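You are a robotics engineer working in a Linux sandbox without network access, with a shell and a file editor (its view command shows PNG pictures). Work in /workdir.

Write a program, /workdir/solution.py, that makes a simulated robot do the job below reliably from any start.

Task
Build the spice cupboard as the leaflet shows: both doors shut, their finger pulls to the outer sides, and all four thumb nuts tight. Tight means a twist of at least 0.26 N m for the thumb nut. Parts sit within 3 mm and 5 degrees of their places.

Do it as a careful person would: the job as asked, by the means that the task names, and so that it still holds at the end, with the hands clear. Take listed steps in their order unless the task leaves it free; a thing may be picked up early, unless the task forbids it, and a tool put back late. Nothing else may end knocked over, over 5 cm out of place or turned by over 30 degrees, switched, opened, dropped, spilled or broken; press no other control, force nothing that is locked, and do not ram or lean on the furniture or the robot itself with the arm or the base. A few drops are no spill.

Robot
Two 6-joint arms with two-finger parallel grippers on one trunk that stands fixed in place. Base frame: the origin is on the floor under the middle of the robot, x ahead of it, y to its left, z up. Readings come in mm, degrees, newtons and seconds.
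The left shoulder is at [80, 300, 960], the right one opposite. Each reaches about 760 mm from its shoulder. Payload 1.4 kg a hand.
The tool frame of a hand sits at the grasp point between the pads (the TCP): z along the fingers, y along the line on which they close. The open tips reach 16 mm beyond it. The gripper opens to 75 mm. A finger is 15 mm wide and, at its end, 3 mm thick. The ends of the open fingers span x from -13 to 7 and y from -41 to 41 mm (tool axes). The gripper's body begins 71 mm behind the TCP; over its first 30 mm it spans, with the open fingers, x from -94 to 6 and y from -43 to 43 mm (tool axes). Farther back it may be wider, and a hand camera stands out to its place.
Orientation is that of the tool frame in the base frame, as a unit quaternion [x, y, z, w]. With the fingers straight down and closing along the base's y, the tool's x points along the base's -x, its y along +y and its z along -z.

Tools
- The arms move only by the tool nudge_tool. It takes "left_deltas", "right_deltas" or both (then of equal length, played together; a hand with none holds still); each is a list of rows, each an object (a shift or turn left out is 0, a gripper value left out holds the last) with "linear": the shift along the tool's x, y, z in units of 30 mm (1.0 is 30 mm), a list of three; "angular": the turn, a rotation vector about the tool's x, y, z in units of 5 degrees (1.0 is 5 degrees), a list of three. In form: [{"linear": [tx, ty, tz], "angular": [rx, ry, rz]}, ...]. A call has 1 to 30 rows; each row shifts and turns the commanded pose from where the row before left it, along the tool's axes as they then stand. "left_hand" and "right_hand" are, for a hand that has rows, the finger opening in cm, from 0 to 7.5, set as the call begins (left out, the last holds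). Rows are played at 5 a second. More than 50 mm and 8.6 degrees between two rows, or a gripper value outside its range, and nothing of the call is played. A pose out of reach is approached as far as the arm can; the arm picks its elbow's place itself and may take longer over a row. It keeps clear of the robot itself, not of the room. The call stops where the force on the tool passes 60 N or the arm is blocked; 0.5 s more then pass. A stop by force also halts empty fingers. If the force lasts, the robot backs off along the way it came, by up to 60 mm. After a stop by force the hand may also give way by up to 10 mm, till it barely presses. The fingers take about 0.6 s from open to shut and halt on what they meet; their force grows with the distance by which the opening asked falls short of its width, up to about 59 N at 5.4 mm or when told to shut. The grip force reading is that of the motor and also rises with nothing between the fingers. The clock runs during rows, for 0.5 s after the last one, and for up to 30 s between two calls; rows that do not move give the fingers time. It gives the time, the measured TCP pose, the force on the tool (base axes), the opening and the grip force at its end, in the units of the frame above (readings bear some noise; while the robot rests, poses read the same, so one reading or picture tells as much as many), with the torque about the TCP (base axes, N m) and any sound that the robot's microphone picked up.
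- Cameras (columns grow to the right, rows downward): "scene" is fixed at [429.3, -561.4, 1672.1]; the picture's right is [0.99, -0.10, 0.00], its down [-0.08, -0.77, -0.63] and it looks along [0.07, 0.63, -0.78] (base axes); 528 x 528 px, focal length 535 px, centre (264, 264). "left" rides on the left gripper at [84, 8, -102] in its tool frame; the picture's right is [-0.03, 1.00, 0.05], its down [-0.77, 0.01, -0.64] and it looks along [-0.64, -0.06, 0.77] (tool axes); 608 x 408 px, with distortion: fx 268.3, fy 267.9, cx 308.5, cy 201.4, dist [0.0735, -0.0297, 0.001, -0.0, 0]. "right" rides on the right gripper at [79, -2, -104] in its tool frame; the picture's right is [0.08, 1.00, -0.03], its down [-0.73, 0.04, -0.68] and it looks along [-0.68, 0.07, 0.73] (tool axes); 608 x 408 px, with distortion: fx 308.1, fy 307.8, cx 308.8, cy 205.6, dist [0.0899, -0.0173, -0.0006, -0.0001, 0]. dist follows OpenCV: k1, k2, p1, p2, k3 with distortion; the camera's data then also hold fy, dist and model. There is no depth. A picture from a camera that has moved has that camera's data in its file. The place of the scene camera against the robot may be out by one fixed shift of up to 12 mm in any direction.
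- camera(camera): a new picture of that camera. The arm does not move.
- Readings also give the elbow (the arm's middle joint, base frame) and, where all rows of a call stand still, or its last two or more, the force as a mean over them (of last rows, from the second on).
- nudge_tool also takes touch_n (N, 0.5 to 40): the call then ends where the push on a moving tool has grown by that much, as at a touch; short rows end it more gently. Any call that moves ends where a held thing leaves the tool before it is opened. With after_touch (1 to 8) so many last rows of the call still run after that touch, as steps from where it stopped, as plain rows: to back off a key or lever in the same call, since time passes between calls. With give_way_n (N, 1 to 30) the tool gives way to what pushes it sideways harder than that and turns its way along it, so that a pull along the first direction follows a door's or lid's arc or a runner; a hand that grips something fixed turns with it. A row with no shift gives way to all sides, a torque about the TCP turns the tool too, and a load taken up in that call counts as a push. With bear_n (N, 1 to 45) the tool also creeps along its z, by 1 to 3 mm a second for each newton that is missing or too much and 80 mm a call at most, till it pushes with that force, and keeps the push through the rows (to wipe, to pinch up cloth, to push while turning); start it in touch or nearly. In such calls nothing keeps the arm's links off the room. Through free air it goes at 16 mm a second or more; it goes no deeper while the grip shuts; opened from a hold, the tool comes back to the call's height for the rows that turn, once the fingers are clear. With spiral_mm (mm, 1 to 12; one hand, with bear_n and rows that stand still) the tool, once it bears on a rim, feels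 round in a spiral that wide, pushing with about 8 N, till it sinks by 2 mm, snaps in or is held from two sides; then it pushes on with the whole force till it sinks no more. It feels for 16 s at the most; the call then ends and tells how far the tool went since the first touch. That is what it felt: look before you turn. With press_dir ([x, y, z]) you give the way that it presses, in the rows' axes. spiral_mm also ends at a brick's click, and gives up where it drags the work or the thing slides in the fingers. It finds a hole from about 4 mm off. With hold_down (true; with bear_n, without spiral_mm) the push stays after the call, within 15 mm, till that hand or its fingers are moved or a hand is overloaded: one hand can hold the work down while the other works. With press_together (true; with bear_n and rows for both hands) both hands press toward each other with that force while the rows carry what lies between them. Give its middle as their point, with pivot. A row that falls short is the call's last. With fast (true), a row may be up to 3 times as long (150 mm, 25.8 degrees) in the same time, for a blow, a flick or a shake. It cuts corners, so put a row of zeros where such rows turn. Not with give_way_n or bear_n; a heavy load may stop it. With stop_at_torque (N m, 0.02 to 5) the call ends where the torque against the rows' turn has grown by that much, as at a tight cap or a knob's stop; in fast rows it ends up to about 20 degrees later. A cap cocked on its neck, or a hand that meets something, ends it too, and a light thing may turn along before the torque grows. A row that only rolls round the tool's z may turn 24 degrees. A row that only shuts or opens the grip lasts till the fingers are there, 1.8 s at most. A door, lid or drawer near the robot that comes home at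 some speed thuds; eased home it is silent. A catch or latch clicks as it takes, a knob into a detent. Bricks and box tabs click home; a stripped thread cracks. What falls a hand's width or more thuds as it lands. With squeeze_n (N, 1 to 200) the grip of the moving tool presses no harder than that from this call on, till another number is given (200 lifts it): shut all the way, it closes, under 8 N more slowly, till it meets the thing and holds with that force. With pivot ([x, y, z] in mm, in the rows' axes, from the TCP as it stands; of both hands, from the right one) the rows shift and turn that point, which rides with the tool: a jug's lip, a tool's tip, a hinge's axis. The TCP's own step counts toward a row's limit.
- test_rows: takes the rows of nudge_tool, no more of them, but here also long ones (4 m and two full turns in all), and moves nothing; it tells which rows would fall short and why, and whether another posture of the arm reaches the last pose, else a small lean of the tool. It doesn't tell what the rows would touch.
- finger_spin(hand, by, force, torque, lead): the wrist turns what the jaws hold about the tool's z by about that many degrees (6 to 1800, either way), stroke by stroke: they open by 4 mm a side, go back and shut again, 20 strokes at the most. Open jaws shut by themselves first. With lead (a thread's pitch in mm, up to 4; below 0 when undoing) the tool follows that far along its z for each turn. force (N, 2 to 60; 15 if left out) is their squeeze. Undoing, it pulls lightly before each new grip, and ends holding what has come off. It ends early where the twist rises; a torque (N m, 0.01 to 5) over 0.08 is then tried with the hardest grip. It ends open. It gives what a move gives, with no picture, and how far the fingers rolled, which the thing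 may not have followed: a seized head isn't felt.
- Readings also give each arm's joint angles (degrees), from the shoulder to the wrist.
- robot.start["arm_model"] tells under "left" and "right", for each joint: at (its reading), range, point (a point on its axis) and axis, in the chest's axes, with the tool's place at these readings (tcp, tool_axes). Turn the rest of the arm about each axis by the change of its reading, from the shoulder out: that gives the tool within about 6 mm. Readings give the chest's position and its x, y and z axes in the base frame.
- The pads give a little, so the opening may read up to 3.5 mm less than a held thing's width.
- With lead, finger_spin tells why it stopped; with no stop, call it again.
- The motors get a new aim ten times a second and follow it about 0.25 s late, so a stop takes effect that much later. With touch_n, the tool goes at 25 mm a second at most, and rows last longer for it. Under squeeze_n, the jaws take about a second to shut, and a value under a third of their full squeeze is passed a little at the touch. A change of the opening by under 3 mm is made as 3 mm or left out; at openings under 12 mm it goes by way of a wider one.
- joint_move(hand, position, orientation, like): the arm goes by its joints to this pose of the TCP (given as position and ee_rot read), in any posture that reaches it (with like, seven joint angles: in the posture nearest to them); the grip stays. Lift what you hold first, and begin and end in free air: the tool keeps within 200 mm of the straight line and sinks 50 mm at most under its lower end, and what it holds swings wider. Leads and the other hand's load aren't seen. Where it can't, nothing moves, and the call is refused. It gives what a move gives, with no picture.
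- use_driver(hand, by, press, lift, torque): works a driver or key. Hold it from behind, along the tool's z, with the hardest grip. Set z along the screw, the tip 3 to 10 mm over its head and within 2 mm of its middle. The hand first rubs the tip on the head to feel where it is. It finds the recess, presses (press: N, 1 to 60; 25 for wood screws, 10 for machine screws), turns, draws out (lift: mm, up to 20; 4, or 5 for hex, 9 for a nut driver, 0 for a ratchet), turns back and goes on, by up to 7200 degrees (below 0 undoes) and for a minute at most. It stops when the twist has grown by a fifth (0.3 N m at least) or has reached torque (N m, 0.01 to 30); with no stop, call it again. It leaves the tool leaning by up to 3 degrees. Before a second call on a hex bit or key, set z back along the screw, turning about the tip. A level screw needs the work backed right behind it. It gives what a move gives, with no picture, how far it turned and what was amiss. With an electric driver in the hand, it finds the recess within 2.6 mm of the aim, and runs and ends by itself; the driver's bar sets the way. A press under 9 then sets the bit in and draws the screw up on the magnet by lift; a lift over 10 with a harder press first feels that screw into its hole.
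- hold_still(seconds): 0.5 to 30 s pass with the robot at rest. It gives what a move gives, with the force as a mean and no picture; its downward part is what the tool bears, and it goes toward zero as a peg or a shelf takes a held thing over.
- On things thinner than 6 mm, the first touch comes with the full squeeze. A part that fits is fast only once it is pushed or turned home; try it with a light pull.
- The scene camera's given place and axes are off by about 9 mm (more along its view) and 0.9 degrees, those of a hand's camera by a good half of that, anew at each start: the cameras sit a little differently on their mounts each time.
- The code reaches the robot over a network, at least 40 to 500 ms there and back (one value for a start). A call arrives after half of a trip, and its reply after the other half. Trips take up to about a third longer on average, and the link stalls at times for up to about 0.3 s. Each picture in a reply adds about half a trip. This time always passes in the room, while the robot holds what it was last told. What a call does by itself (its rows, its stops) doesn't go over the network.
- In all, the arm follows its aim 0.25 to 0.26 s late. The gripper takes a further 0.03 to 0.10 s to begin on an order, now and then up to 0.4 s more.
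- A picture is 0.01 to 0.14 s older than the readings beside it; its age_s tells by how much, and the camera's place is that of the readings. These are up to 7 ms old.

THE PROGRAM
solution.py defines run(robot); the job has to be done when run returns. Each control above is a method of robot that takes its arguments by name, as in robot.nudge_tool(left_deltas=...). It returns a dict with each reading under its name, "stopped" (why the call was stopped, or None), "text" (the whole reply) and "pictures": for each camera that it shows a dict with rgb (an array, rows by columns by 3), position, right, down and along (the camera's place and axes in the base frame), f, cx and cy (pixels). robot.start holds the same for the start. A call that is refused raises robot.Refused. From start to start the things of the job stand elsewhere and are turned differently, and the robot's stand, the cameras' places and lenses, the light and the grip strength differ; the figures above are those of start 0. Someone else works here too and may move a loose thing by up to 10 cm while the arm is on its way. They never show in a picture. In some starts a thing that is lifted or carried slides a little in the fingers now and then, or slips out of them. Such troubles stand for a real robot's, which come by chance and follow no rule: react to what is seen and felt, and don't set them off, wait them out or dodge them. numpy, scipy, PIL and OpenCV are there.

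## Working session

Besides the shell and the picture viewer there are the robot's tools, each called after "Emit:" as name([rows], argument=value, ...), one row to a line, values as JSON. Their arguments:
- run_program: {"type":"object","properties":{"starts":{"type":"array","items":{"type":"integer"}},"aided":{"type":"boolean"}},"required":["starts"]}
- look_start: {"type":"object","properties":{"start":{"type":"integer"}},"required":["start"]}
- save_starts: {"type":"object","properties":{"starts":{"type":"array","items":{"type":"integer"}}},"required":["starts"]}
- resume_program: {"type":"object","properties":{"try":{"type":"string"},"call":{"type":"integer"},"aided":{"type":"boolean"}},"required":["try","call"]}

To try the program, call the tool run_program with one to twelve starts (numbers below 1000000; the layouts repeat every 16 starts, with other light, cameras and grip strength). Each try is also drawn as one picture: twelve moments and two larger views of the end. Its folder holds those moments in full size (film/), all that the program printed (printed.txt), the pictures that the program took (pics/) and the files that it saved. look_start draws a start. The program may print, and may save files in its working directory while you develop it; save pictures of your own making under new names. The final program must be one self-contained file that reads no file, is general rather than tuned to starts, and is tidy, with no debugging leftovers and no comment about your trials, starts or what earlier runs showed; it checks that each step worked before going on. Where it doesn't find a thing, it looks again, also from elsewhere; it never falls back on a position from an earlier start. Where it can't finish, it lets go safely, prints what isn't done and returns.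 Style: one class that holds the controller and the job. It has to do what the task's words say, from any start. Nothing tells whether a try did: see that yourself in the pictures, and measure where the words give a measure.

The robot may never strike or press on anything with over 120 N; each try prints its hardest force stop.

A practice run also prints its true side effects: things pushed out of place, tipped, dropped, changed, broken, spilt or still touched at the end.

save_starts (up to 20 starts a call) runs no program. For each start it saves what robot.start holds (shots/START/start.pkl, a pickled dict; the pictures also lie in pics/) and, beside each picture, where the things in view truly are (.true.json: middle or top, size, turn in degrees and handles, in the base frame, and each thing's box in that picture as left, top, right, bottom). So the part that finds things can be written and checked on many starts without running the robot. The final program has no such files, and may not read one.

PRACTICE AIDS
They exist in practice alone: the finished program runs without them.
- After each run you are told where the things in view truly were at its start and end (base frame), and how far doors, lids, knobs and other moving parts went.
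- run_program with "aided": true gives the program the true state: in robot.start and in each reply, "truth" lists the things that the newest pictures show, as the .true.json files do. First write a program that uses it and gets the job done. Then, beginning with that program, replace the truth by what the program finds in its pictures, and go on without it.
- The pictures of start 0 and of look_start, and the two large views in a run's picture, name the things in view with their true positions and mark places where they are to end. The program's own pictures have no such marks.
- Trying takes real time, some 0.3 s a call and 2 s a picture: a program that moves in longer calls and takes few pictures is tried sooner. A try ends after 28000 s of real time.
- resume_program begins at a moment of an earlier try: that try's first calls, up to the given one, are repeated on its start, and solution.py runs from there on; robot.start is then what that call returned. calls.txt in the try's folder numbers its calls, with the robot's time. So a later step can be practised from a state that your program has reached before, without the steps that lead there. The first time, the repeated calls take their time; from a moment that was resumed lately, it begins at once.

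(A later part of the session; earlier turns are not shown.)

```bash
cd /workdir && cat src/00_head.py src/05_shapes.py
```

```text
"""Builds the spice cupboard with two soft arms.

All parts are tracked by matching the edges of their models to the pictures. One Kalman filter
holds their poses together with the errors of both arms and of all cameras. A planner picks hand,
grasp and, where needed, a place to set a part down in between. Lengths are in mm, angles in rad.
"""
import itertools
from types import SimpleNamespace as Record

import cv2
import numpy as np
from scipy.sparse.csgraph import dijkstra
from scipy.spatial import ConvexHull
from scipy.spatial.transform import Rotation

DEG = np.pi / 180
UP = np.array([0.0, 0.0, 1.0])
SIDE = {"left": 1.0, "right": -1.0}
OTHER = {"left": "right", "right": "left"}


# ---------------------------------------------------------------- rigid motions

def turn(axis, angle):
    angle = np.asarray(angle, float)
    T = np.tile(np.eye(4), angle.shape + (1, 1))
    i, j = (axis + 1) % 3, (axis + 2) % 3
    T[..., i, i] = T[..., j, j] = np.cos(angle)
    T[..., j, i] = np.sin(angle)
    T[..., i, j] = -T[..., j, i]
    return T


def shift(x, y, z):
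    x, y, z = np.broadcast_arrays(x, y, z)
    T = np.tile(np.eye(4), x.shape + (1, 1))
    T[..., 0, 3], T[..., 1, 3], T[..., 2, 3] = x, y, z
    return T


def inverse(T):
    out = np.array(T)
    out[..., :3, :3] = np.swapaxes(T[..., :3, :3], -1, -2)
    out[..., :3, 3:] = -out[..., :3, :3] @ T[..., :3, 3:]
    return out


def carry(T, points):
    """The points (n, 3) moved by one or many poses."""
    return np.asarray(points) @ np.swapaxes(T[..., :3, :3], -1, -2) + T[..., None, :3, 3]


def motion(six):
    """A pose from a shift and a rotation vector."""
    T = shift(*six[:3])
    T[:3, :3] = cv2.Rodrigues(np.array(six[3:], float))[0]
    return T


def six_of(T):
    return np.r_[T[:3, 3], Rotation.from_matrix(T[:3, :3]).as_rotvec()]


def twists(T):
    """Columns: the world twists of small shifts along and turns about a frame's axes."""
    R = T[:3, :3]
    x, y, z = T[:3, 3]
    out = np.zeros((6, 6))
    out[:3, :3] = out[3:, 3:] = R
    out[:3, 3:] = np.array([[0, -z, y], [z, 0, -x], [-y, x, 0]]) @ R
    return out


def unit(v):
    return v / (np.linalg.norm(v, axis=-1, keepdims=True) + 1e-12)


def heading(T):
    return np.arctan2(T[1, 0] - T[0, 1], T[0, 0] + T[1, 1])


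# ---------------------------------------------------------------- the arm

UPPER_ARM, FOREARM, ELBOW_BEND, WRIST, HAND, CRANK = 264.0, 252.24, 13.76 * DEG, 74.0, 166.3, 44.0
JOINT_LOW = np.array([-100, -65, 29, -84, -76, -114]) * DEG
JOINT_HIGH = np.array([100, 110, 160, 85, 76, 114]) * DEG
JOINT_SPARE = np.array([5, 5, 9, 4, 8, 5]) * DEG
SLACK = np.array([0.1, 0.2, 0.18, 0.12, 0.15, 0.15]) * DEG
LEVERS = np.array([500, 450, 350, 260, 200, 130])
FINGERS_DOWN = np.diag([-1.0, 1.0, -1.0, 1.0])
JOINT_AXES = (2, 1, 1, 1, 0, 2)


def shoulder(hand):
    return np.array([60.0, 300.0 * SIDE[hand], 960.0])


def links(hand, q):
    """The frames of the six joints and of the tool."""
    offsets = (shoulder(hand), (20, 0, 0), (0, 0, UPPER_ARM), (0, 0, FOREARM), (0, 0, -WRIST), (0, 0, 0))
    zeros = (0, 0, -ELBOW_BEND, ELBOW_BEND - np.pi, 0, 0)
    frames = [np.eye(4)]
    for j in range(6):
        frames.append(frames[-1] @ shift(*offsets[j]) @ turn(JOINT_AXES[j], q[..., j] + zeros[j]))
    return np.array(frames[1:] + [frames[-1] @ shift(-CRANK, 0, -HAND) @ FINGERS_DOWN])


def forward(hand, q):
    return links(hand, np.asarray(q))[-1]


def backward(hand, T):
    """Joint angles for tool poses. Beyond reach the elbow comes out below its range."""
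    z, x = T[..., :3, 2], T[..., :3, 0]
    w = T[..., :3, 3] - HAND * z - CRANK * x - shoulder(hand)
    swing = np.arctan2(w[..., 1], w[..., 0])
    c, s = np.cos(swing), np.sin(swing)
    aside = np.arcsin(np.clip(c * z[..., 1] - s * z[..., 0], -1, 1))
    pitch = np.arctan2(c * z[..., 0] + s * z[..., 1], -z[..., 2])
    out = np.hypot(w[..., 0], w[..., 1]) - 20 - WRIST * np.sin(pitch)
    up = w[..., 2] + WRIST * np.cos(pitch)
    cosine = (out ** 2 + up ** 2 - UPPER_ARM ** 2 - FOREARM ** 2) / (2 * UPPER_ARM * FOREARM)
    elbow = np.arccos(np.clip(cosine, -1, 1))
    lift = np.arctan2(out, up) - np.arctan2(FOREARM * np.sin(elbow), UPPER_ARM + FOREARM * np.cos(elbow))
    wrist = (turn(2, swing) @ turn(1, -pitch) @ turn(0, aside))[..., :3, :3]
    roll = np.arctan2(-(wrist[..., 1] * x).sum(-1), -(wrist[..., 0] * x).sum(-1))
    elbow = elbow + ELBOW_BEND
    return np.stack([swing, lift, elbow, np.pi - pitch - lift - elbow, aside, roll], -1)


def joint_room(q):
    return np.minimum(q - JOINT_LOW, JOINT_HIGH - q).min(-1)


def joint_twists(frames):
    return np.stack([twists(T)[:, 3 + a] for T, a in zip(frames, JOINT_AXES)], 1)


# ---------------------------------------------------------------- shapes

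PLANES = 8


def box(x, y, z):
    """A box from three ranges; a single number stands for a range about zero."""
    return np.array([sorted(r) if np.ndim(r) else (-r, r) for r in (x, y, z)], float).T


def box_planes(b):
    """A convex solid is a set of planes (normal, offset); inside, all of them give less than 0."""
    planes = np.c_[np.r_[-np.eye(3), np.eye(3)], np.r_[b[0], -b[1]]]
    return np.resize(planes, (PLANES, 4))


def box_corners(b):
    return np.array(list(itertools.product(*b.T)))


def block(b, pose):
    return box_planes(b) @ inverse(pose), carry(pose, box_corners(b))


def beads(b, radius, spacing):
    """Balls (middle, radius) that line a box from inside."""
    inset = np.minimum(radius, (b[1] - b[0]) / 2)
    low, high = b[0] + inset, b[1] - inset
    points = np.array(list(itertools.product(*map(np.linspace, low, high, 1 + np.ceil((high - low) / spacing).astype(int)))))
    points = points[((points == low) | (points == high)).any(1)]
    return np.c_[points, np.full(len(points), radius)]


def hull_planes(points):
    return np.resize(np.unique(ConvexHull(points).equations.round(5), axis=0), (PLANES, 4))


def depth_in(solids, points):
    """How deep each point lies in any of the solids; outside, about minus its distance."""
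    heights = solids[..., :3].astype(np.float32) @ points.T.astype(np.float32) + solids[..., 3:].astype(np.float32)
    return -heights.max(1).min(0)


def line(a, b, radius=0.0, step=6.0):
    """An edge as rows of middle, direction, half length and, for a cylinder's side, its radius."""
    a, b = np.array(a, float), np.array(b, float)
    length = np.linalg.norm(b - a)
    n = int(np.clip(round(length / step), 1, 8 + length / 20))
    middles = a + np.outer((np.arange(n) + 0.5) / n, b - a)
    return np.c_[middles, np.tile(np.r_[unit(b - a), length / n / 2, radius], (n, 1))]


def ring(centre, radius, axis=2):
    n = 8 if radius < 6 else 16
    T = shift(*centre) @ turn(axis, np.arange(n) * 2 * np.pi / n)
    out, along = T[:, :3, (axis + 1) % 3], T[:, :3, (axis + 2) % 3]
    return np.c_[T[:, :3, 3] + radius * out, along, np.full(n, radius * 2 / n), np.zeros(n)]


def box_edges(b):
    for axis in range(3):
        for i, j in itertools.product((0, 1), repeat=2):
            ends = b.copy()
            ends[:, (axis + 1) % 3], ends[:, (axis + 2) % 3] = b[i, (axis + 1) % 3], b[j, (axis + 2) % 3]
            yield axis, line(*ends)


def creases(boxes):
    """The edges of a union of boxes."""
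    boxes = np.array(boxes)
    for b in boxes:
        for axis, edge in box_edges(b):
            around = np.roll([[0, 1, 1], [0, 1, -1], [0, -1, -1], [0, -1, 1]], axis, 1)
            probes = (edge[:, None, :3] + 0.05 * around)[:, :, None]
            filled = ((probes > boxes[:, 0]) & (probes < boxes[:, 1])).all(-1).any(-1)
            if (filled.sum(1) % 2).any():
                yield edge[filled.sum(1) % 2 == 1]


def model(edges, solids, bulk, scaled=1.0, **more):
    """Edges for matching, solids that hide things, and coarser boxes to keep clear of."""
    bounds = np.array([np.min(bulk, (0, 1)), np.max(bulk, (0, 1))])
    return Record(edges=np.concatenate(edges), labels=np.repeat(np.arange(len(edges)), [len(e) for e in edges]),
                  solids=np.array(solids), bulk=np.array(bulk), bounds=bounds, middle=bounds.mean(0),
                  radius=np.linalg.norm(bounds[1] - bounds[0]) / 2, scaled=scaled, **more)


def shape(boxes=(), cylinders=(), rings=(), bulk=None, colour=None):
    edges = list(creases(boxes)) + [ring(*r) for r in rings]
    solids = [box_planes(b) for b in boxes]
    for x, y, low, high, r in cylinders:
        edges += [line((x, y, low), (x, y, high), side * r) for side in (1, -1)] + [ring((x, y, high), r)]
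        for angle in np.arange(4 if r > 6 else 1) * np.pi / 4:
            slab = box(0.92 * r, (0.38 if r > 6 else 0.92) * r, (low, high))
            solids.append(box_planes(slab) @ inverse(shift(x, y, 0) @ turn(2, angle)))
    return model(edges, solids, bulk or boxes, colour=colour)


def both(make):
    return [make(1), make(-1)]


def corners(make):
    return [make(a, b) for a in (1, -1) for b in (1, -1)]


# Each part is drawn as it sits in the cupboard (x to the back, y to the left), with its origin
# underneath. All sizes are scaled by one factor, which is measured.
ROD_X, ROD_Y, ROD_TOP = 50.0, 120.0, 161.5
BASE_TOP, SEAT, POST, PLANK, BOARD, NUT, DOOR = 26.0, 3.5, 137.6, 62.0, 10.0, 12.0, 130.35
RACK_FLOOR, RACK_TOP = 6.0, 22.0
SHAPES = {
    "base": shape(
        [box(68, 138, (-16, -SEAT)), box(68, 107.5, (-SEAT, 0))]
        + both(lambda b: box(68, (132.5 * b, 138 * b), (-SEAT, 0)))
        + both(lambda b: box(37.5, (107.5 * b, 132.5 * b), (-SEAT, 0)))
        + corners(lambda a, b: box((62.5 * a, 68 * a), (107.5 * b, 132.5 * b), (-SEAT, 0))),
        corners(lambda a, b: (ROD_X * a, ROD_Y * b, -SEAT, ROD_TOP, 2.6)),
        bulk=[box(68, 138, (-BASE_TOP, 0)), box(86, 156, (-BASE_TOP, -6))]
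        + corners(lambda a, b: box(3, 3, (0, ROD_TOP)) + (ROD_X * a, ROD_Y * b, 0))),
    "post": shape([box(7, 7, (0, POST))] + corners(lambda a, b: box((5.7 * a, 12 * a), (5.7 * b, 12 * b), (0, POST))),
                  rings=[((0, 0, POST), 3.5), ((0, 0, 0), 3.5)], bulk=[box(12, 12, (0, POST))]),
    "long plank": shape([box(5, 112.5, (0, PLANK))]),
    "short plank": shape([box(5, 42.5, (0, PLANK))]),
    "track": shape([box(8.3, 107.5, (0, 2)), box(0.6, 107.5, (2, 10))]
                   + both(lambda a: box((6 * a, 8.3 * a), 107.5, (2, 12)))
                   + both(lambda b: box(5, (107.5 * b, 112.5 * b), (0, 2))), bulk=[box(8.3, 107.5, (0, 12))]),
    "shelf": shape([box(37.5, 125, (0, BOARD)), box((37.5, 55), 107.5, (0, BOARD)),
                    box((-37.5, -32.5), 100, (BOARD, 26))], colour=("blue", (-35, 90, 23))),
    "door": shape([box(2, 58.75, (0, DOOR))], rings=both(lambda a: ((2 * a, 38, 65), 11, 0)),
                  colour=("pink", (0, 50, DOOR - 5))),
    "top": shape([box(68, 138, (0, BOARD)), box((-67, -62), 80, (BOARD, 26))],
                 rings=corners(lambda a, b: ((ROD_X * a, ROD_Y * b, BOARD), 3.5)), colour=("blue", (-64.5, 70, 23))),
    "rail": shape([box(13.5, 134, (0, 2)), box((11.5, 13.5), 80, (2, 28))],
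                  rings=both(lambda b: ((-0.5, ROD_Y * b, 2), 3.5))),
    "nut": shape(cylinders=[(0, 0, 0, NUT, 12.5)], rings=[((0, 0, NUT), 3), ((0, 0, 0), 12.5)],
                 bulk=[box(12, 12, (0, NUT))]),
    "plank rack": shape([box(35, 125, (0, RACK_TOP))]),
    "long rack": shape([box(42, 80, (0, RACK_TOP))]),
    "post rack": shape([box(60, 117.5, (0, RACK_TOP))]),
}
# What the slots of each rack are cut for, and how it stands there.
SLOTS = {
    "plank rack": [("short plank", shift(0, y, RACK_FLOOR) @ turn(2, np.pi / 2)) for y in (-105, -63, -21, 21)]
    + [("door", shift(0, y, RACK_FLOOR) @ turn(2, np.pi / 2) @ turn(1, 2.8 * DEG)) for y in (63, 105)],
    "long rack": [("long plank", shift(x, 0, RACK_FLOOR)) for x in (-22, 22)],
    "post rack": [("post", shift(32.3, y, RACK_FLOOR)) for y in (-87, -29, 29, 87)],
}
# How many turns about the upright leave a thing the same.
SYMMETRY = {"post": 4, "long plank": 2, "short plank": 2, "track": 2, "long rack": 2, "nut": 24}


def filled_rack(kind):
    """One model of a rack with all that stands in it."""
    edges, solids = [SHAPES[kind].edges], [SHAPES[kind].solids]
    for part, T in SLOTS[kind]:
        form = SHAPES[part]
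        moved = np.c_[carry(T, form.edges[:, :3]), form.edges[:, 3:6] @ T[:3, :3].T, form.edges[:, 6:]]
        edges += [moved[form.labels == label] for label in np.unique(form.labels)]
        solids.append(form.solids @ inverse(T))
    return model(edges, np.concatenate(solids), SHAPES[kind].bulk, colour=None)


SHAPES.update({"full " + kind: filled_rack(kind) for kind in SLOTS})

# The gripper in the tool frame. A finger is drawn with its pad at y = 0 and its back toward +y.
FINGER = np.array([(7, 0, 16), (-8, 0, 16), (7, 3, 16), (-8, 3, 16),
                   (7, 0, -62), (-80, 0, -62), (7, 28, -62), (-80, 28, -62)], float)
FINGER_PLANES = hull_planes(FINGER)
FINGER_EDGES = np.array([[(6, 3.15, 13), (6, 7.4, -11)], [(6, 10.15, -18), (6, 20.2, -42)], [(6, 0.6, 15), (6, 2, 15)]])
for side_name, side in SIDE.items():
    SHAPES[side_name + " finger"] = model([line(*ends, step=4.0) for ends in FINGER_EDGES * (1, side, 1)],
                                          [], [box(6, 3, 16)], scaled=0.0)


def finger_beads():
    """Points on a finger, each with the distance that it is to keep from things."""
    rows = []
    for z in (16, 11, 5, -2, -10, -18, -26, -34, -42, -50, -60):
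        back = np.interp(-z, (-16, -8, 28, 42, 50, 60), (-8, -13, -44, -62, -85, -94))
        thick = np.interp(-z, (-16, 11, 18, 50, 60), (2.8, 7.4, 10.2, 23.5, 27))
        for x in np.linspace(6.5, back, 2 + int(-back / (9 if z > -30 else 13))):
            rows += [(x, 0, z, 1.2), (x, thick, z, 1.2 + (16 - z) / 25)]
        if thick > 12:
            rows += [(x, thick / 2, z, 3) for x in (6.5, back)]
    return np.array(rows)


FINGER_BEADS = finger_beads()
PALM = box((-95, 8), 44, (-98, -57))
CAMERA_BOX = box(23, 23, (-34, 2))
HAND_BOXES = [PALM, box((-76, -12), 32, (-200, -98)), box((-12, 80), 12, (-134, -114))]
ARM_BOXES = [(1, box(38, 38, (-40, 300))), (2, box((-30, 75), 38, (-30, 280))), (3, box((-30, 85), 35, (-105, 30)))]
CAMERA_BEADS = beads(CAMERA_BOX, 5, 14) + (0, 0, 0, 4)
HAND_BEADS = np.concatenate([beads(b, r, s) for b, r, s in zip(HAND_BOXES, (6, 16, 10), (16, 30, 16))]) + (0, 0, 0, 4)
ARM_BEADS = [(j, beads(b, 20, 45) + (0, 0, 0, 6)) for j, b in ARM_BOXES[1:]]
TRUNK = box((-400, 135), 400, (0, 895))
BENCH_GUESS = 730.0
WOBBLE = np.array([0.06, 0.05, 0.05, 0.1, 0.1, 0.1]) * DEG
DIRECTIONS = 12
CELL = 2.5


class Trouble(Exception):
    """A step did not work out."""
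```

```bash
cd /workdir && cat src/10_state.py src/20_vision.py
```

```text
class CupboardBuilder:
    """The controller and the job."""

    def __init__(self, robot):
        self.robot = robot
        self.rng = np.random.default_rng(0)
        self.x, self.P = np.zeros(0), np.zeros((0, 0))
        self.size = self.unknowns([0.04])
        self.level = self.unknowns([0, 0, 10, 0.9 * DEG, 0.9 * DEG, 0])
        self.scene = self.unknowns([14, 14, 16] + [1.0 * DEG] * 3)
        self.glare = {camera: self.unknowns([0.15]) for camera in ("scene", *SIDE)}
        self.arms = {}
        self.bodies, self.racks, self.views, self.unseen = [], [], [], []
        for hand in SIDE:
            self.arms[hand] = Record(
                stand=self.unknowns([6, 6, 4, 0.4 * DEG, 0.4 * DEG, 0]),
                offset=self.unknowns(np.array([0.6, 0.6, 0.6, 2.5, 2.5, 2.5]) * DEG),
                sag=self.unknowns(np.array([0, 0.5, 0.4, 0.5, 0.5, 0.1]) * DEG),
                play=self.unknowns(np.array([0.1, 0.05, 0.05, 0.1, 0.1, 0.1]) * DEG),
                wobble=self.unknowns(WOBBLE), mount=self.unknowns([3.5, 3.5, 7] + [0.4 * DEG] * 3),
                fingers=[self.new_body(side + " finger", np.eye(4), [0.15, 0.1, 0.15, 0, 0, 0], hand) for side in SIDE],
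                q=None, drift=np.zeros(6), slack=np.zeros(6), load=None)
        self.read(robot.start)
        for hand, arm in self.arms.items():
            arm.command = forward(hand, arm.q)
            arm.camera = inverse(arm.command) @ self.given_pose(robot.start["pictures"][hand])

    # ------------------------------------------------------------ what is known

    def unknowns(self, spreads):
        """Adds unknowns to the filter and returns their indices."""
        first = len(self.x)
        self.x = np.r_[self.x, np.zeros(len(spreads))]
        self.P = np.pad(self.P, (0, len(spreads)))
        index = np.arange(first, len(self.x))
        self.loosen(index, spreads)
        return index

    def loosen(self, index, spreads, keep=1.0):
        """Keeps this share of some unknowns and adds fresh doubt to them."""
        keep = np.broadcast_to(keep, len(index))
        self.x[index] *= keep
        self.P[index] *= keep[:, None]
        self.P[:, index] *= keep
        self.P[index, index] += np.square(spreads)

    @property
    def scale(self):
        return 1 + self.x[self.size[0]]

    @property
    def bench(self):
        return BENCH_GUESS + self.x[self.level[2]]

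    def size_of(self, body):
        return 1 + body.shape.scaled * self.x[self.size[0]]

    def new_body(self, kind, pose, spreads, parent="bench"):
        body = Record(kind=kind, shape=SHAPES[kind], index=self.unknowns(np.zeros(6)))
        self.attach(body, parent, pose, spreads)
        return body

    def attach(self, body, parent, pose, spreads):
        """Gives a body a new pose on the bench, the base or a hand; spreads in mm and degrees."""
        body.parent, body.pose = parent, pose
        self.loosen(body.index, np.r_[spreads[:3], np.multiply(spreads[3:], DEG)], keep=0.0)

    def doubt(self, body, spreads):
        self.loosen(body.index, np.r_[spreads[:3], np.multiply(spreads[3:], DEG)])

    def read(self, reply):
        """Takes in a reply's readings."""
        self.reply = reply
        for hand, arm in self.arms.items():
            j, side = reply[hand + "_joint angles"], SIDE[hand]
            q = np.array([-side * j[0], j[1], j[3], j[4], side * (j[5] - 90), side * j[6]]) * DEG
            frames = links(hand, q)
            S = joint_twists(frames)
            J = S[:3] + np.cross(S[3:].T, frames[-1][:3, 3]).T
            miss = reply[hand + "_position"] - frames[-1][:3, 3]
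            q += J.T @ np.linalg.solve(J @ J.T + 200 ** 2 * np.eye(3), miss)
            if arm.q is not None and np.abs(q - arm.q).max() > 0.06 * DEG:
                moved = (q - arm.q) / DEG
                arm.drift = np.clip(arm.drift + moved / 0.4, -1, 1)
                keep = np.exp(-np.abs(moved) / 10 - np.abs(moved).max() / 40)
                self.loosen(arm.wobble, WOBBLE * np.sqrt(1 - keep ** 2), keep)
            arm.q, arm.opening = q, reply[hand + "_opening"]
            for finger, side in zip(arm.fingers, SIDE.values()):
                finger.pose = shift(0, side * arm.opening / 2, 0)

    def error_terms(self, hand, q):
        """How far each joint truly is from its reading: factors, and the unknowns that they go with."""
        arm, frames = self.arms[hand], links(hand, q)
        weight = (frames[-1] @ [-CRANK, 0, -105, 1])[:3]
        lever = (np.cross(UP, weight - frames[:6, :3, 3]) * frames[range(6), :3, JOINT_AXES]).sum(1)
        factors = [np.ones(6), np.ones(6), lever / [1, 500, 400, 150, 100, 50], np.clip(lever / 5 - arm.drift, -1, 1)]
        return np.array(factors), np.array([arm.offset, arm.wobble, arm.sag, arm.play])

    def joint_error(self, hand, q):
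        factors, index = self.error_terms(hand, q)
        return (factors * self.x[index]).sum(0)

    def joints(self, hand):
        """The true joint angles."""
        return self.arms[hand].q + self.joint_error(hand, self.arms[hand].q)

    def stand(self, hand):
        foot = shift(*shoulder(hand))
        return foot @ motion(self.x[self.arms[hand].stand]) @ inverse(foot)

    def frame(self, what):
        """The true pose of the bench, a hand or a body, and its twist for each unknown."""
        if not isinstance(what, str):
            T, J = self.frame(what.parent)
            T = T @ what.pose @ motion(self.x[what.index])
            J[:, what.index] = twists(T)
            return T, J
        if what == "bench":
            T, J = shift(500, 0, BENCH_GUESS) @ motion(self.x[self.level]), np.zeros((6, len(self.x)))
            J[:, self.level] = twists(T)
            return T @ shift(-500, 0, 0), J
        return self.hand_frame(what, self.arms[what].q)

    def hand_frame(self, hand, q):
        factors, index = self.error_terms(hand, q)
        frames = self.stand(hand) @ links(hand, q + (factors * self.x[index]).sum(0))
        J = np.zeros((6, len(self.x)))
        J[:, index] = joint_twists(frames)[:, None] * factors
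        J[:, self.arms[hand].stand] = twists(shift(*shoulder(hand)))
        return frames[-1], J

    def where(self, what):
        return self.frame(what)[0]

    def sized(self, T):
        """A pose between drawn parts at their true size."""
        T = np.array(T)
        T[..., :3, 3] *= self.scale
        return T

    def middle(self, body):
        return carry(self.where(body), [body.shape.middle * self.scale])[0]

    def solids(self, body):
        return body.shape.solids * (1, 1, 1, self.scale) @ inverse(self.where(body))

    def lens_pose(self, hand):
        return self.arms[hand].camera @ motion(self.x[self.arms[hand].mount])

    def hand_blocks(self, hand, tool, opening):
        """The gripper as convex blocks, each a pair of planes and corners; first what its own camera sees."""
        fingers = [tool @ np.diag([1, side, 1, 1]) @ shift(0, opening / 2, 0) for side in (1, -1)]
        return ([(FINGER_PLANES @ inverse(T), carry(T, FINGER)) for T in fingers]
                + [block(b, tool) for b in [box((-95, 8), opening / 2 + 28, (-70, -55))] + HAND_BOXES]
                + [block(CAMERA_BOX, tool @ self.lens_pose(hand))])

    def arm_blocks(self, hand, q, opening):
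        frames = self.stand(hand) @ links(hand, q)
        return self.hand_blocks(hand, frames[6], opening) + [block(b, frames[j]) for j, b in ARM_BOXES]

    # ------------------------------------------------------------ seeing

    @staticmethod
    def given_pose(picture):
        T = shift(*picture["position"])
        T[:3, :3] = Rotation.from_matrix(np.c_[picture["right"], picture["down"], picture["along"]]).as_matrix()
        return T

    def prepare(self, camera, picture):
        """A picture with its lens data and, for each direction, the distance to the nearest edge."""
        rgb = np.asarray(picture["rgb"], np.float32)
        smooth = cv2.GaussianBlur(rgb, (0, 0), 0.9)
        gx, gy = cv2.Sobel(smooth, -1, 1, 0, scale=1 / 8), cv2.Sobel(smooth, -1, 0, 1, scale=1 / 8)
        best = (gx ** 2 + gy ** 2).argmax(-1)[..., None]
        gx, gy = np.take_along_axis(gx, best, -1)[..., 0], np.take_along_axis(gy, best, -1)[..., 0]
        grain = max(0.5, float(np.percentile(np.hypot(gx, gy)[::3, ::3], 40)))
        found = cv2.Canny((gx * 64).astype(np.int16), (gy * 64).astype(np.int16),
                          64 * (1 + 1.5 * grain), 64 * (2 + 2.5 * grain), L2gradient=True) > 0
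        angle = np.arctan2(gx[found], -gy[found])
        distance = np.empty((DIRECTIONS,) + found.shape, np.float32)
        for k in range(DIRECTIONS):
            free = np.ones(found.shape, np.uint8)
            free[found] = np.abs(np.sin(angle - k * np.pi / DIRECTIONS)) > np.sin(19 * DEG)
            distance[k] = cv2.distanceTransform(free, cv2.DIST_L2, 3)
        red, green, blue = np.moveaxis(smooth + 8, -1, 0)
        colours = {"blue": (blue > 1.35 * red) & (blue > 1.1 * green),
                   "pink": (red > 1.25 * green) & (blue > 0.9 * green) & (red > blue)}
        return Record(camera=camera, given=self.given_pose(picture), rgb=rgb, grain=grain, colours=colours,
                      distance=(np.minimum(distance, 25) * 10).astype(np.uint8),
                      focal=np.array([picture["f"], picture.get("fy", picture["f"])]),
                      centre=np.array([picture["cx"], picture["cy"]]) - 0.5,
                      lens=np.array(picture.get("dist", np.zeros(5))), pose=None,
                      arms={hand: (arm.q, arm.opening) for hand, arm in self.arms.items()})

    def camera_frame(self, view):
        if view.pose is not None:
            T, J = self.frame("bench")
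            return T @ view.pose, J
        if view.camera == "scene":
            T, J, index = view.given, np.zeros((6, len(self.x))), self.scene
        else:
            T, J = self.hand_frame(view.camera, view.arms[view.camera][0])
            T, index = T @ self.arms[view.camera].camera, self.arms[view.camera].mount
        T = T @ motion(self.x[index])
        J[:, index] = twists(T)
        return T, J

    @staticmethod
    def project(view, pose, points, border=3):
        """Pixels of world points, and which of them fall inside the picture."""
        c = (points - pose[:3, 3]) @ pose[:3, :3]
        depth = np.maximum(c[..., 2], 1.0)
        x, y = c[..., 0] / depth, c[..., 1] / depth
        r2 = np.minimum(x * x + y * y, 2.5)
        k1, k2, p1, p2, k3 = view.lens
        gain = 1 + r2 * (k1 + r2 * (k2 + r2 * k3)) + 2 * (p1 * y + p2 * x)
        pixels = np.stack([x * gain + p2 * r2, y * gain + p1 * r2], -1) * view.focal + view.centre
        high, wide = view.rgb.shape[:2]
        u, v = pixels[..., 0], pixels[..., 1]
        inside = (depth > 15) & (r2 < 2.5) & (np.minimum(u, v) > border)
        return pixels, inside & (u < wide - 1 - border) & (v < high - 1 - border)

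    @staticmethod
    def hidden(eye, points, solids):
        """Which points lie behind any of the convex solids."""
        out = np.zeros(len(points), bool)
        points = np.c_[points, np.ones(len(points))].astype(np.float32)
        for planes, a in zip(solids.astype(np.float32), (solids @ np.r_[eye, 1]).astype(np.float32)):
            facing = a > 0
            if facing.any():
                behind = np.flatnonzero((planes[facing] @ points.T).max(0) < 0)
                if len(behind):
                    b = planes @ points[behind].T
                    t = a[:, None] / (a[:, None] - b + 1e-9)
                    leaves = np.where(b[~facing] > 0, t[~facing], 1).min(0)
                    out[behind[t[facing].max(0) < leaves]] = True
        return out

    def screens(self, view):
        """All that can hide something in this view."""
        solids = [self.solids(body) + (0, 0, 0, 0.25) for body in self.bodies + self.racks]
        for hand, (q, opening) in view.arms.items():
            planes = np.array([b[0] for b in self.arm_blocks(hand, q + self.joint_error(hand, q), opening)])
            solids.append(planes[:4] - (0, 0, 0, 0.5) if hand == view.camera else planes - (0, 0, 0, 1.5))
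        return np.concatenate(solids)

    def edge_points(self, body, rows, eye):
        """World middles and directions of some of a body's edge pieces."""
        T, size = self.where(body), self.size_of(body)
        points, along = carry(T, rows[:, :3] * size), rows[:, 3:6] @ T[:3, :3].T
        return points + unit(np.cross(along, points - eye)) * rows[:, 7:] * size, along

    def visible(self, view, bodies):
        """For each body that shows, which of its edge pieces do."""
        pose = self.camera_frame(view)[0]
        eye = pose[:3, 3]
        points = np.concatenate([self.edge_points(body, body.shape.edges, eye)[0] for body in bodies])
        counts = [len(body.shape.edges) for body in bodies]
        radius = np.abs(np.concatenate([body.shape.edges[:, 7:] for body in bodies]))
        seen = self.project(view, pose, points)[1]
        test = seen & np.repeat([len(body.shape.solids) > 0 for body in bodies], counts)
        if test.any():
            probes = points + unit(eye - points) * 3 * radius.clip(0, 3)
            seen[test] = ~self.hidden(eye, probes[test], self.screens(view))
        return [(body, np.flatnonzero(s)) for body, s in zip(bodies, np.split(seen, np.cumsum(counts))) if s.sum() >= 4]

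    def outline(self, view, shown):
        """Where the shown edge pieces should be in the picture, and how the unknowns move them."""
        pose, camera_twists = self.camera_frame(view)
        columns = []
        for number, (body, which) in enumerate(shown):
            rows = body.shape.edges[which]
            T, J = self.frame(body)
            points, along = self.edge_points(body, rows, pose[:3, 3])
            probed = self.project(view, pose, points[:, None] + np.r_[np.zeros((1, 3)), 0.1 * np.eye(3)])[0]
            G = np.swapaxes(probed[:, 1:] - probed[:, :1], 1, 2) * 10
            A = (np.concatenate([G, np.cross(points[:, None], G)], -1).reshape(-1, 6) @ (J - camera_twists))
            if view.pose is None:
                A[:, self.size[0]] = (G @ (rows[:, :3] @ T[:3, :3].T)[..., None]).ravel() * body.shape.scaled
            span = (G @ along[..., None])[..., 0] * rows[:, 6:7]
            columns.append((probed[:, 0], span, A.reshape(len(rows), 2, -1), np.full(len(rows), number),
                            body.shape.labels[which] + 1000 * number))
        pixels, span, A, owner, label = (np.concatenate(c) for c in zip(*columns))
        return Record(view=view, shown=shown, pixels=pixels, span=span, normal=unit(span)[:, ::-1] * (-1, 1), A=A,
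                      length=2 * np.linalg.norm(span, axis=1), owner=owner,
                      label=np.unique(label, return_inverse=True)[1])

    @staticmethod
    def direction_bins(span):
        return np.round(np.arctan2(span[..., 1], span[..., 0]) * DIRECTIONS / np.pi).astype(int) % DIRECTIONS

    def search(self, outlines):
        """Within what the filter allows, the change of the unknowns that lays the outlines on edges."""
        length, A, pixels, span = (np.concatenate([getattr(e, name) for e in outlines])
                                   for name in ("length", "A", "pixels", "span"))
        pick = np.sort(self.rng.choice(len(length), min(len(length), 220), replace=False, p=length / length.sum()))
        ends = np.searchsorted(pick, np.cumsum([0] + [len(e.length) for e in outlines]))
        A = A[pick].reshape(-1, len(self.x))
        used = np.flatnonzero(np.abs(A).max(0) > 1e-9)
        values, vectors = np.linalg.eigh(self.P[np.ix_(used, used)])
        U, S, _ = np.linalg.svd(A[:, used] @ (vectors * np.sqrt(values.clip(0))), full_matrices=False)
        reach = S / np.sqrt(len(pick))
        n = min(6, int((reach > 0.3).sum()))
        if reach[0] < 0.7:
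            return np.zeros(len(self.x))
        modes, reach = (U[:, :n] * S[:n]).T.astype(np.float32), reach[:n]
        bins = self.direction_bins(span[pick])
        weight = np.minimum(length[pick], 6).astype(np.float32)
        rest = (pixels[pick] + 0.5).astype(np.float32)

        def score(z, tolerance):
            at = ((z.astype(np.float32) @ modes).reshape(len(z), -1, 2) + rest).astype(np.int32)
            near = np.maximum(0, 1 - np.arange(256, dtype=np.float32) / (10 * tolerance))
            total = 0
            for e, a, b in zip(outlines, ends, ends[1:]):
                high, wide = e.view.rgb.shape[:2]
                cells = (bins[a:b] * high + at[:, a:b, 1].clip(0, high - 1)) * wide + at[:, a:b, 0].clip(0, wide - 1)
                total = total + near[e.view.distance.ravel()[cells]] @ weight[a:b]
            return total / weight.sum() - 0.003 * (z ** 2).sum(1)

        count = int(np.clip(np.prod(1 + reach / 1.5) * 60, 150, 6000))
        z = np.r_[np.zeros((1, n)), self.rng.normal(0, 1.4, (count, n))]
        tolerance = np.clip(reach[0] / 2.5, 2.0, 9.0)
        for keep in (24, 16, 10, 6, 4, 3, 2, 1)[0 if reach[0] > 4 else 3:]:
            ranked = z[np.argsort(-score(z, tolerance))[:400]]
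            best = []
            while len(ranked) and len(best) < keep:
                best.append(ranked[0])
                ranked = ranked[np.linalg.norm((ranked - ranked[0]) * reach, axis=1) > tolerance]
            step = np.minimum(0.35 * tolerance / reach, 0.7)
            z = np.r_[best, np.repeat(best, 100, 0) + self.rng.normal(0, 1, (100 * len(best), n)) * step
                      * self.rng.uniform(0.2, 1, (100 * len(best), 1))]
            tolerance = max(2.0, tolerance * 0.72)
        z = z[score(z, tolerance).argmax()]
        return self.P @ (A.T @ (U[:, :n] @ (z / S[:n])))

    @staticmethod
    def measure(view, edges, window):
        """Across each edge piece: how far the picture's edge lies, how clear it is, and its bright side."""
        steps = np.arange(-5, 5.01, 0.5)
        at = (edges.pixels[:, None, None] + edges.normal[:, None, None] * steps[:, None, None]
              + edges.span[:, None, None] * np.linspace(-0.75, 0.75, 5)[:, None])
        at = at.reshape(len(at), -1, 2).astype(np.float32)
        profile = cv2.remap(view.rgb, at, None, cv2.INTER_CUBIC, borderMode=cv2.BORDER_REPLICATE)
        profile = profile.reshape(len(at), len(steps), 5, 3).mean(2)
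        slope = (profile[:, 3:] - profile[:, :-3]) / 1.5
        steps = steps[3:] - 0.75
        strength = np.sqrt((slope ** 2).mean(-1))
        left, middle, right = strength[:, :-2], strength[:, 1:-1], strength[:, 2:]
        peak = (middle >= left) & (middle > right) & (middle > 1.2 + 1.2 * view.grain)
        peak &= middle > 0.2 * strength.max(1, keepdims=True)
        merit = peak * np.sqrt(middle) * np.exp(-0.5 * (steps[1:-1] / window) ** 2)
        k = (np.arange(len(at)), merit.argmax(1))
        offset = steps[1:-1][k[1]] + 0.25 * (right[k] - left[k]) / np.maximum(2 * middle[k] - left[k] - right[k], 1e-6)
        clarity = peak[k] * middle[k] / (middle[k] + 3 + 2 * view.grain)
        return np.where(peak[k], offset, 9.0), clarity, np.tanh(slope[:, 1:-1][k].mean(-1) / 25)

    def refine(self, sights, start):
        """An iterated Kalman update from this first guess; nothing is committed."""
        prior = self.x
        self.x = prior + start
        for window in (1.8, 1.2, 0.9, 0.8):
            outlines = [self.outline(*sight) for sight in sights]
            for e in outlines:
                offset, clarity, bright = self.measure(e.view, e, window)
                glare = self.glare[e.view.camera][0]
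                e.H = (e.normal[:, None] @ e.A)[:, 0]
                e.H[:, glare] = -bright * (e.view.pose is None)
                e.offset = offset + bright * self.x[glare]
                share = e.length / (12 + np.bincount(e.label, e.length)[e.label] / 4)
                e.weight = share * clarity * np.maximum(0, 1 - (e.offset / (2 * window)) ** 2) ** 2 / 0.35 ** 2
            H, offset, weight, length = (np.concatenate([getattr(e, name) for e in outlines])
                                         for name in ("H", "offset", "weight", "length"))
            used = np.flatnonzero(np.abs(H).max(0) > 1e-9)
            H = H[:, used]
            information = H.T @ (H * weight[:, None])
            gain = self.P[:, used] @ np.linalg.inv(np.eye(len(used)) + information @ self.P[np.ix_(used, used)])
            self.x = prior + gain @ (H.T @ (weight * (offset + H @ (self.x - prior)[used])))
        x, self.x = self.x, prior
        P = self.P - gain @ information @ self.P[used]
        return Record(x=x, P=(P + P.T) / 2, outlines=outlines, extent=length.sum(),
                      quality=length @ (np.abs(offset) < 0.8) / length.sum())

    def match(self, views, bodies):
        """Fits these bodies together to the pictures."""
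        prior, start = self.x, np.zeros(len(self.x))
        for first in (True, False):
            self.x = prior + start
            sights = [(view, shown) for view in views if (shown := self.visible(view, bodies))]
            self.x = prior
            if not sights:
                return Record(quality=0.0, extent=0.0)
            if first:
                start = self.search([self.outline(*sight) for sight in sights])
            if not start.any():
                break
        return self.refine(sights, start)

    def commit(self, fit):
        self.x, self.P = fit.x, fit.P
```

```bash
cd /workdir && cat src/25_find.py src/30_motion.py; cat dev/off.py dev/t12.py dev/t13.py
```

```text
    # ------------------------------------------------------------ finding

    def fixed(self, views):
        """Earlier views, each with its camera held where the filter now puts it."""
        bench = inverse(self.where("bench"))
        return [Record(**{**vars(view), "pose": bench @ self.camera_frame(view)[0]}) for view in views]

    def level_map(self, views, grid, height, tolerance, colour=None):
        """For a level plane over the bench: how well the views agree on an edge (in each direction) or a colour."""
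        bench = self.where("bench")
        points = carry(bench, np.dstack([*grid, np.full(grid[0].shape, height)]).reshape(-1, 3))
        points = points.reshape(grid[0].shape + (3,))
        angles = np.arange(DIRECTIONS) * np.pi / DIRECTIONS
        total = np.zeros((1 if colour else DIRECTIONS,) + grid[0].shape, np.float32)
        count = np.full(grid[0].shape, 0.7, np.float32)
        for view in views:
            pose = self.camera_frame(view)[0]
            coarse = points[2::4, 2::4]
            middle, seen = self.project(view, pose, coarse)
            seen[seen] = ~self.hidden(pose[:3, 3], coarse[seen], self.screens(view))
            slopes = np.stack([self.project(view, pose, coarse + bench[:3, k])[0] - middle for k in (0, 1)], -2)
            bins = self.direction_bins(np.c_[np.cos(angles), np.sin(angles)] @ slopes)
            i, j = np.nonzero(seen.repeat(4, 0).repeat(4, 1))
            pixels, inside = self.project(view, pose, points[i, j])
            i, j, (u, v) = i[inside], j[inside], (pixels[inside] + 0.5).astype(int).T
            weight = np.minimum(1, np.abs(np.linalg.det(slopes)) * 5).astype(np.float32)[i // 4, j // 4]
            if colour:
                value = view.colours[colour][v, u]
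            else:
                near = np.maximum(0, 1 - view.distance * np.float32(0.1 / tolerance))
                chance = np.array([cv2.blur(n[::4, ::4], (9, 9)) for n in near])
                k = bins[i // 4, j // 4].T
                value = near[k, v, u] - 0.7 * chance[k, v // 4, u // 4]
            total[:, i, j] += value * weight
            count[i, j] += weight
        return total / count

    def guesses(self, kind, views, rest, area, yaws, tolerance=3.0):
        """Likely poses of a part that rests so on the bench, by its level edges and its colour; the best first."""
        form, size = SHAPES[kind], self.scale
        points, along = carry(rest, form.edges[:, :3] * size), form.edges[:, 3:6] @ rest[:3, :3].T
        solids = form.solids * (1, 1, 1, size) @ inverse(rest) + (0, 0, 0, 0.25)
        upper = (np.abs(along[:, 2]) < 0.2) & (np.bincount(form.labels, np.abs(along[:, 2]))[form.labels] < 3)
        for eye in corners(lambda a, b: np.array([700 * a, 700 * b, 2000])):
            upper &= ~self.hidden(eye, points, solids)
        reach = np.cumsum(form.edges[:, 6] * upper)
        n = int(np.clip(reach[-1] / 6, 24, 100))
        chosen = np.searchsorted(reach, (np.arange(n) + 0.5) / n * reach[-1])
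        pieces = [(points[k], np.arctan2(along[k, 1], along[k, 0]), None) for k in chosen]
        if form.colour:
            name, end = form.colour
            spots = np.linspace(end, np.multiply(end, (1, -1, 1)), 10)
            pieces += [(point, 0, name) for point in carry(rest, spots * size)]
        pad = int(form.radius * 1.3 / CELL)
        inner = (np.diff(area, axis=0)[0] / CELL).astype(int)
        grid = (np.indices((inner + 2 * pad + 4) // 4 * 4) - pad) * CELL + area[0][:, None, None]
        maps, found = {}, []
        for yaw in yaws:
            score = np.zeros(inner, np.float32)
            for point, angle, colour in pieces:
                key = round(point[2] / 5), colour
                if key not in maps:
                    maps[key] = self.level_map(views, grid, point[2], tolerance, colour)
                i, j = np.round(turn(2, yaw)[:2, :2] @ point[:2] / CELL).astype(int) + pad
                layer = maps[key][round((angle + yaw) * DIRECTIONS / np.pi) % len(maps[key])]
                score += layer[i:i + inner[0], j:j + inner[1]]
            peaks = (score == cv2.dilate(score, np.ones((7, 7)))) & (score > max(0.07 * n, 0.5 * score.max()))
            found += [(score[i, j] / n, *(area[0] + CELL * np.array([i, j])), yaw) for i, j in np.argwhere(peaks)]
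        return [(score, shift(x, y, 0) @ turn(2, yaw) @ rest) for score, x, y, yaw in sorted(found, reverse=True)[:400]]

    def erase(self, views, bodies):
        """Takes the edges that these bodies account for out of the views."""
        for view in views:
            shown = self.visible(view, bodies)
            if shown:
                e = self.outline(view, shown)
                view.distance = view.distance.copy()
                for middle, span, k in zip(e.pixels, e.span, self.direction_bins(e.span)):
                    ends = np.round([middle - span, middle + span]).astype(int).tolist()
                    for layer in range(k - 2, k + 3):
                        cv2.line(view.distance[layer % DIRECTIONS], *ends, 60, 4)

    def overlaps(self, body, pose):
        """Whether the body would lie inside another one."""
        points = carry(pose, body.shape.edges[:, :3] * self.scale)
        others = [self.solids(other) for other in self.bodies + self.racks if other is not body]
        return bool(others) and (depth_in(np.concatenate(others), points) > 1.5).mean() > 0.03

    def locate(self, body, views, guesses, spreads, tries=6):
        """Fits the body from each of the best distinct guesses; gives the best fit's quality and pose."""
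        fold = SYMMETRY.get(body.kind, 1) % 24
        tried, best = [], (0.0, None)
        for score, guess in guesses:
            if any(np.linalg.norm(guess[:3, 3] - T[:3, 3]) < 0.15 * body.shape.radius + 5
                   and np.cos(fold * (heading(guess @ inverse(T)))) > 0.8 for T in tried):
                continue
            if self.overlaps(body, self.where("bench") @ guess):
                continue
            tried.append(guess)
            self.attach(body, "bench", guess, spreads)
            fit = self.match(views, [body])
            if fit.extent:
                merit = fit.quality * fit.extent / (fit.extent + 40) + 0.3 * score
                best = max(best, (merit, guess @ motion(fit.x[body.index])), key=lambda b: b[0])
                self.note(body.kind, score, fit, guess)
            if len(tried) == tries:
                break
        return best

    def note(self, *a):
        pass

    # ------------------------------------------------------------ keeping clear

    def reach(self, hand, tools):
        """True joint angles for tool poses, and how far they are inside their ranges."""
        q = backward(hand, inverse(self.stand(hand)) @ tools)
        return q, joint_room(q - self.x[self.arms[hand].offset])

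    def blocks(self, body, pose=None):
        return [block(b * self.scale, self.where(body) if pose is None else pose) for b in body.shape.bulk]

    def obstacles(self, *but):
        """All that stands still, as convex blocks."""
        found = [block(box((0, 1500), 1500, (-60, 0)), self.where("bench")), block(TRUNK, np.eye(4))] + self.unseen
        for body in self.bodies + self.racks:
            if not any(body is b for b in but) and not any(body is arm.load for arm in self.arms.values()):
                found += self.blocks(body)
        return found

    def other_arm(self, hand):
        other = self.arms[OTHER[hand]]
        load = self.blocks(other.load) if other.load else []
        return self.arm_blocks(OTHER[hand], self.joints(OTHER[hand]), other.opening) + load

    def hand_beads(self, hand, opening):
        finger = FINGER_BEADS + (0, opening / 2, 0, 0)
        camera = np.c_[carry(self.lens_pose(hand), CAMERA_BEADS[:, :3]), CAMERA_BEADS[:, 3]]
        return np.r_[finger, finger * (1, -1, 1, 1), HAND_BEADS, camera]

    def body_beads(self, body):
        return np.concatenate([beads(b * self.scale, 0.0, 14.0) for b in body.shape.bulk])

    @staticmethod
    def gap(balls, poses, obstacles, most=25.0):
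        """For each pose of a set of balls, their least distance from the obstacles."""
        least = np.full(len(poses), most)
        for first in range(0, len(poses), 400):
            T = poses[first:first + 400].astype(np.float32)
            points = T[:, :3, :3] @ balls[:, :3].T.astype(np.float32) + T[:, :3, 3:]
            low, high, extra = points.min(2), points.max(2), most + balls[:, 3].max()
            for planes, tips in obstacles:
                start, end = tips.min(0) - extra, tips.max(0) + extra
                rows = np.flatnonzero(((high > start) & (low < end)).all(1) & (least[first:first + 400] > -15))
                if len(rows):
                    near = points[rows]
                    i, j = np.nonzero(((near > start[:, None]) & (near < end[:, None])).all(1))
                    np.minimum.at(least, first + rows[i], -depth_in(planes[None], near[i, :, j]) - balls[j, 3])
        return least

    def clearance(self, hand, q, opening, obstacles, load=None, most=25.0):
        """For each row of joint angles, how far the arm and its load stay from the obstacles."""
        frames = self.stand(hand) @ links(hand, q)
        least = self.gap(self.hand_beads(hand, opening), frames[6], obstacles, most)
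        for j, balls in ARM_BEADS:
            least = np.minimum(least, self.gap(balls, frames[j], obstacles, most))
        if load:
            poses = frames[6] @ inverse(self.where(hand)) @ self.where(load)
            own = [block(b, np.eye(4)) for j, b in ARM_BOXES]
            balls = self.body_beads(load)
            least = np.minimum(least, self.gap(balls, poses, obstacles, most))
            for (j, _), limb in zip(ARM_BOXES, own):
                least = np.minimum(least, self.gap(balls[::3], inverse(frames[j]) @ poses, [limb], most))
        return least

    def route(self, hand, goal, opening):
        """Joint waypoints that lead clear of everything to the goal."""
        start, load = self.joints(hand), self.arms[hand].load
        obstacles = self.obstacles() + self.other_arm(hand)
        ends = np.array([start, goal])
        tight = np.minimum(self.clearance(hand, ends, opening, obstacles, load), 20) - 3

        def far(a, b):
            return np.linalg.norm((a - b) * LEVERS, axis=-1)

        def free(q):
            wanted = np.minimum(18, (tight + 0.08 * far(q[:, None], ends)).min(1))
            return self.clearance(hand, q, opening, obstacles, load) >= wanted

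        known = {}

        def open_between(i, j):
            if (i, j) not in known:
                path = np.linspace(nodes[i], nodes[j], 3 + int(far(nodes[i], nodes[j]) / 12))[1:-1]
                known[i, j] = free(path[len(path) // 2 % 5::5]).all() and free(path).all()
            return known[i, j]

        nodes = ends
        if open_between(0, 1):
            return [goal]
        tools = self.stand(hand) @ forward(hand, ends)
        ways = self.rng.uniform((-70, -50, 30), (30, 50, 200), (60, 3))
        nearby = self.reach(hand, shift(*ways.T)[:, None] @ tools)[0].reshape(-1, 6)
        between = start + self.rng.uniform(-0.2, 1.2, (400, 1)).clip(0, 1) * (goal - start)
        between += self.rng.normal((0, -20, 0, 0, 0, 0), (12, 16, 20, 20, 14, 20), (400, 6)) * DEG
        vias = np.clip(np.r_[nearby, between], *(np.array([JOINT_LOW, JOINT_HIGH]) + self.x[self.arms[hand].offset]))
        nodes = np.r_[ends, vias[free(vias)][:130]]
        cost = far(nodes[:, None], nodes) + 40
        for _ in range(500):
            before = dijkstra(cost, indices=0, return_predecessors=True)[1]
            if before[1] < 0:
                break
            chain = [1]
            while chain[0]:
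                chain.insert(0, before[chain[0]])
            shut = next((pair for pair in zip(chain, chain[1:]) if not open_between(*pair)), None)
            if shut is None:
                return list(nodes[chain[1:]])
            cost[shut] = 0
            cost[:, max(shut)] *= 1.15
        raise Trouble(f"no clear way for the {hand} arm")

    # ------------------------------------------------------------ moving

    def drive(self, hand, path, stride=40.0, opening=None, rest=1, loose=True, **options):
        """Follows true joint angles. Each joint is aimed a little ahead, for its friction.

        Where the move ends loose in the air, the next one counts from where the arm has got to."""
        arm = self.arms[hand]
        poses, before, last = [arm.command], self.joints(hand), backward(hand, arm.command)
        for q in path:
            arm.slack = np.where(np.abs(q - before) > 0.03 * DEG, np.sign(q - before) * SLACK, arm.slack)
            aim = q - self.joint_error(hand, q) + arm.slack
            for n in itertools.count(1):
                T = np.r_[poses[-1:], forward(hand, np.linspace(last, aim, n + 1)[1:])]
                steps = inverse(T[:-1]) @ T[1:]
                turned = Rotation.from_matrix(steps[:, :3, :3]).magnitude().max()
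                if np.linalg.norm(steps[:, :3, 3], axis=1).max() < stride and turned < 8.3 * DEG or n > 200:
                    break
            poses += list(T[1:])
            before, last = q, aim
        poses += poses[-1:] * rest
        if opening is not None:
            options[hand + "_hand"] = float(np.clip(opening, 0, 75)) / 10
        for first in range(0, len(poses) - 1, 30):
            part = poses[first:first + 31]
            steps = [six_of(inverse(a) @ b) for a, b in zip(part, part[1:])]
            rows = [{"linear": (s[:3] / 30).tolist(), "angular": (s[3:] / (5 * DEG)).tolist()} for s in steps]
            self.read(self.robot.nudge_tool(**{hand + "_deltas": rows}, **options))
            arm.command = part[-1]
            cut_short = self.reply["stopped"] or any("out of reach" in key for key in self.reply)
            if cut_short:
                arm.slack = np.zeros(6)
                break
        if loose or cut_short:
            arm.command = forward(hand, arm.q + arm.slack)
        return not cut_short

    def travel(self, hand, goal, opening=None):
        """Takes an arm to these joint angles, around whatever is in the way."""
        widest = max(self.arms[hand].opening, opening or 0)
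        for _ in range(3):
            if self.drive(hand, self.route(hand, goal, widest), opening=opening):
                return
            if np.abs((self.joints(hand) - goal) * LEVERS).max() < 15:
                return
        raise Trouble(f"the {hand} arm is held up")

    def glide(self, hand, tools, stride=12.0, **options):
        """Moves the tool in straight lines through these poses."""
        path, T = [], self.where(hand)
        for goal in tools:
            six = six_of(inverse(T) @ goal)
            n = 1 + int(max(np.linalg.norm(six[:3]) / (0.8 * stride), np.linalg.norm(six[3:]) / (6 * DEG)))
            path += [T @ motion(six * (k + 1) / n) for k in range(n)]
            T = goal
        q = self.reach(hand, np.array(path))[0]
        limits = np.array([JOINT_LOW - JOINT_SPARE, JOINT_HIGH + JOINT_SPARE]) + self.x[self.arms[hand].offset]
        return self.drive(hand, np.clip(q, *limits), max(stride, 12.0), **options)

    def grip(self, hand, opening, rest=1, **options):
        self.drive(hand, [], opening=opening, rest=rest, loose=False, **options)

    def settle(self, hand, goal, what=None, points=((0, 0, 10),), within=0.6, tries=5):
        """Corrects the arm till these points of the tool, or of what it holds, are at the goal."""
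        for left in range(tries, -1, -1):
            T = self.where(what or hand)
            miss = np.linalg.norm((carry(goal, points) - carry(T, points)) * (1, 1, 0.6), axis=1).max()
            if miss < within or not left:
                return miss
            self.glide(hand, [goal @ inverse(T) @ self.where(hand)])

import os;os.environ.setdefault('OPENBLAS_NUM_THREADS','1')
import glob,pickle,time,sys,types
import numpy as np,cv2
cv2.setNumThreads(1)
np.set_printoptions(precision=2,suppress=True,linewidth=200)
_s=''.join(open(f).read() for f in sorted(glob.glob('/workdir/src/*.py')))
if not os.path.exists('/workdir/dev/built.py') or open('/workdir/dev/built.py').read()!=_s:
    open(f'/workdir/dev/built{os.getpid()}','w').write(_s);os.replace(f'/workdir/dev/built{os.getpid()}','/workdir/dev/built.py')
sys.path.insert(0,'/workdir/dev');sys.dont_write_bytecode=True
import built
from built import *
KIND={'short plank':'short plank','long plank':'long plank','double track':'track','notched shelf':'shelf','cabinet top':'top','sliding door':'door','corner post':'post','hanging rail':'rail','thumb nut':'nut'}
def draw(c,view,bodies=None,z=2,crop=None,gamma=1):
    im=cv2.resize(255*(view.rgb/255)**gamma,None,fx=z,fy=z,interpolation=cv2.INTER_CUBIC).clip(0,255).astype(np.uint8)
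    sh=c.visible(view,bodies or c.bodies) if bodies!=[] else None
    if sh:
        e=c.outline(view,sh);off=c.measure(view,e,.8)[0]
        for p,s,o in zip(e.pixels,e.span,off):
            a,b=[tuple(int(v) for v in ((p+k*s*.45+.5)*z-.5)*16) for k in(-1,1)]
            cv2.line(im,a,b,(0,255,0) if abs(o)<.8 else (255,0,0),1,cv2.LINE_AA,4)
    if view.camera!='scene':im=np.ascontiguousarray(im[::-1,::-1])
    if crop:x,y,w=crop;im=im[int(max(0,y-w//2)*z):int((y+w//2)*z),int(max(0,x-w//2)*z):int((x+w//2)*z)]
    return im
def save(ims,name='/workdir/v/a.png',nc=2):
    h=max(i.shape[0] for i in ims);w=max(i.shape[1] for i in ims);nc=min(nc,len(ims))
    W=np.zeros((h*((len(ims)+nc-1)//nc),w*nc,3),np.uint8)
    for k,i in enumerate(ims):W[k//nc*h:k//nc*h+i.shape[0],k%nc*w:k%nc*w+i.shape[1]]=i
    cv2.imwrite(name,W[...,::-1])
def survey(n):
    run=glob.glob(f'/workdir/runs/00[89]_start{48+n}')[0]
    return pickle.load(open(run+'/start.pkl','rb')),[pickle.load(open(f,'rb')) for f in sorted(glob.glob(f'{run}/p0*.pkl'))]cat: dev/t12.py: No such file or directory
cat: dev/t13.py: No such file or directory
```

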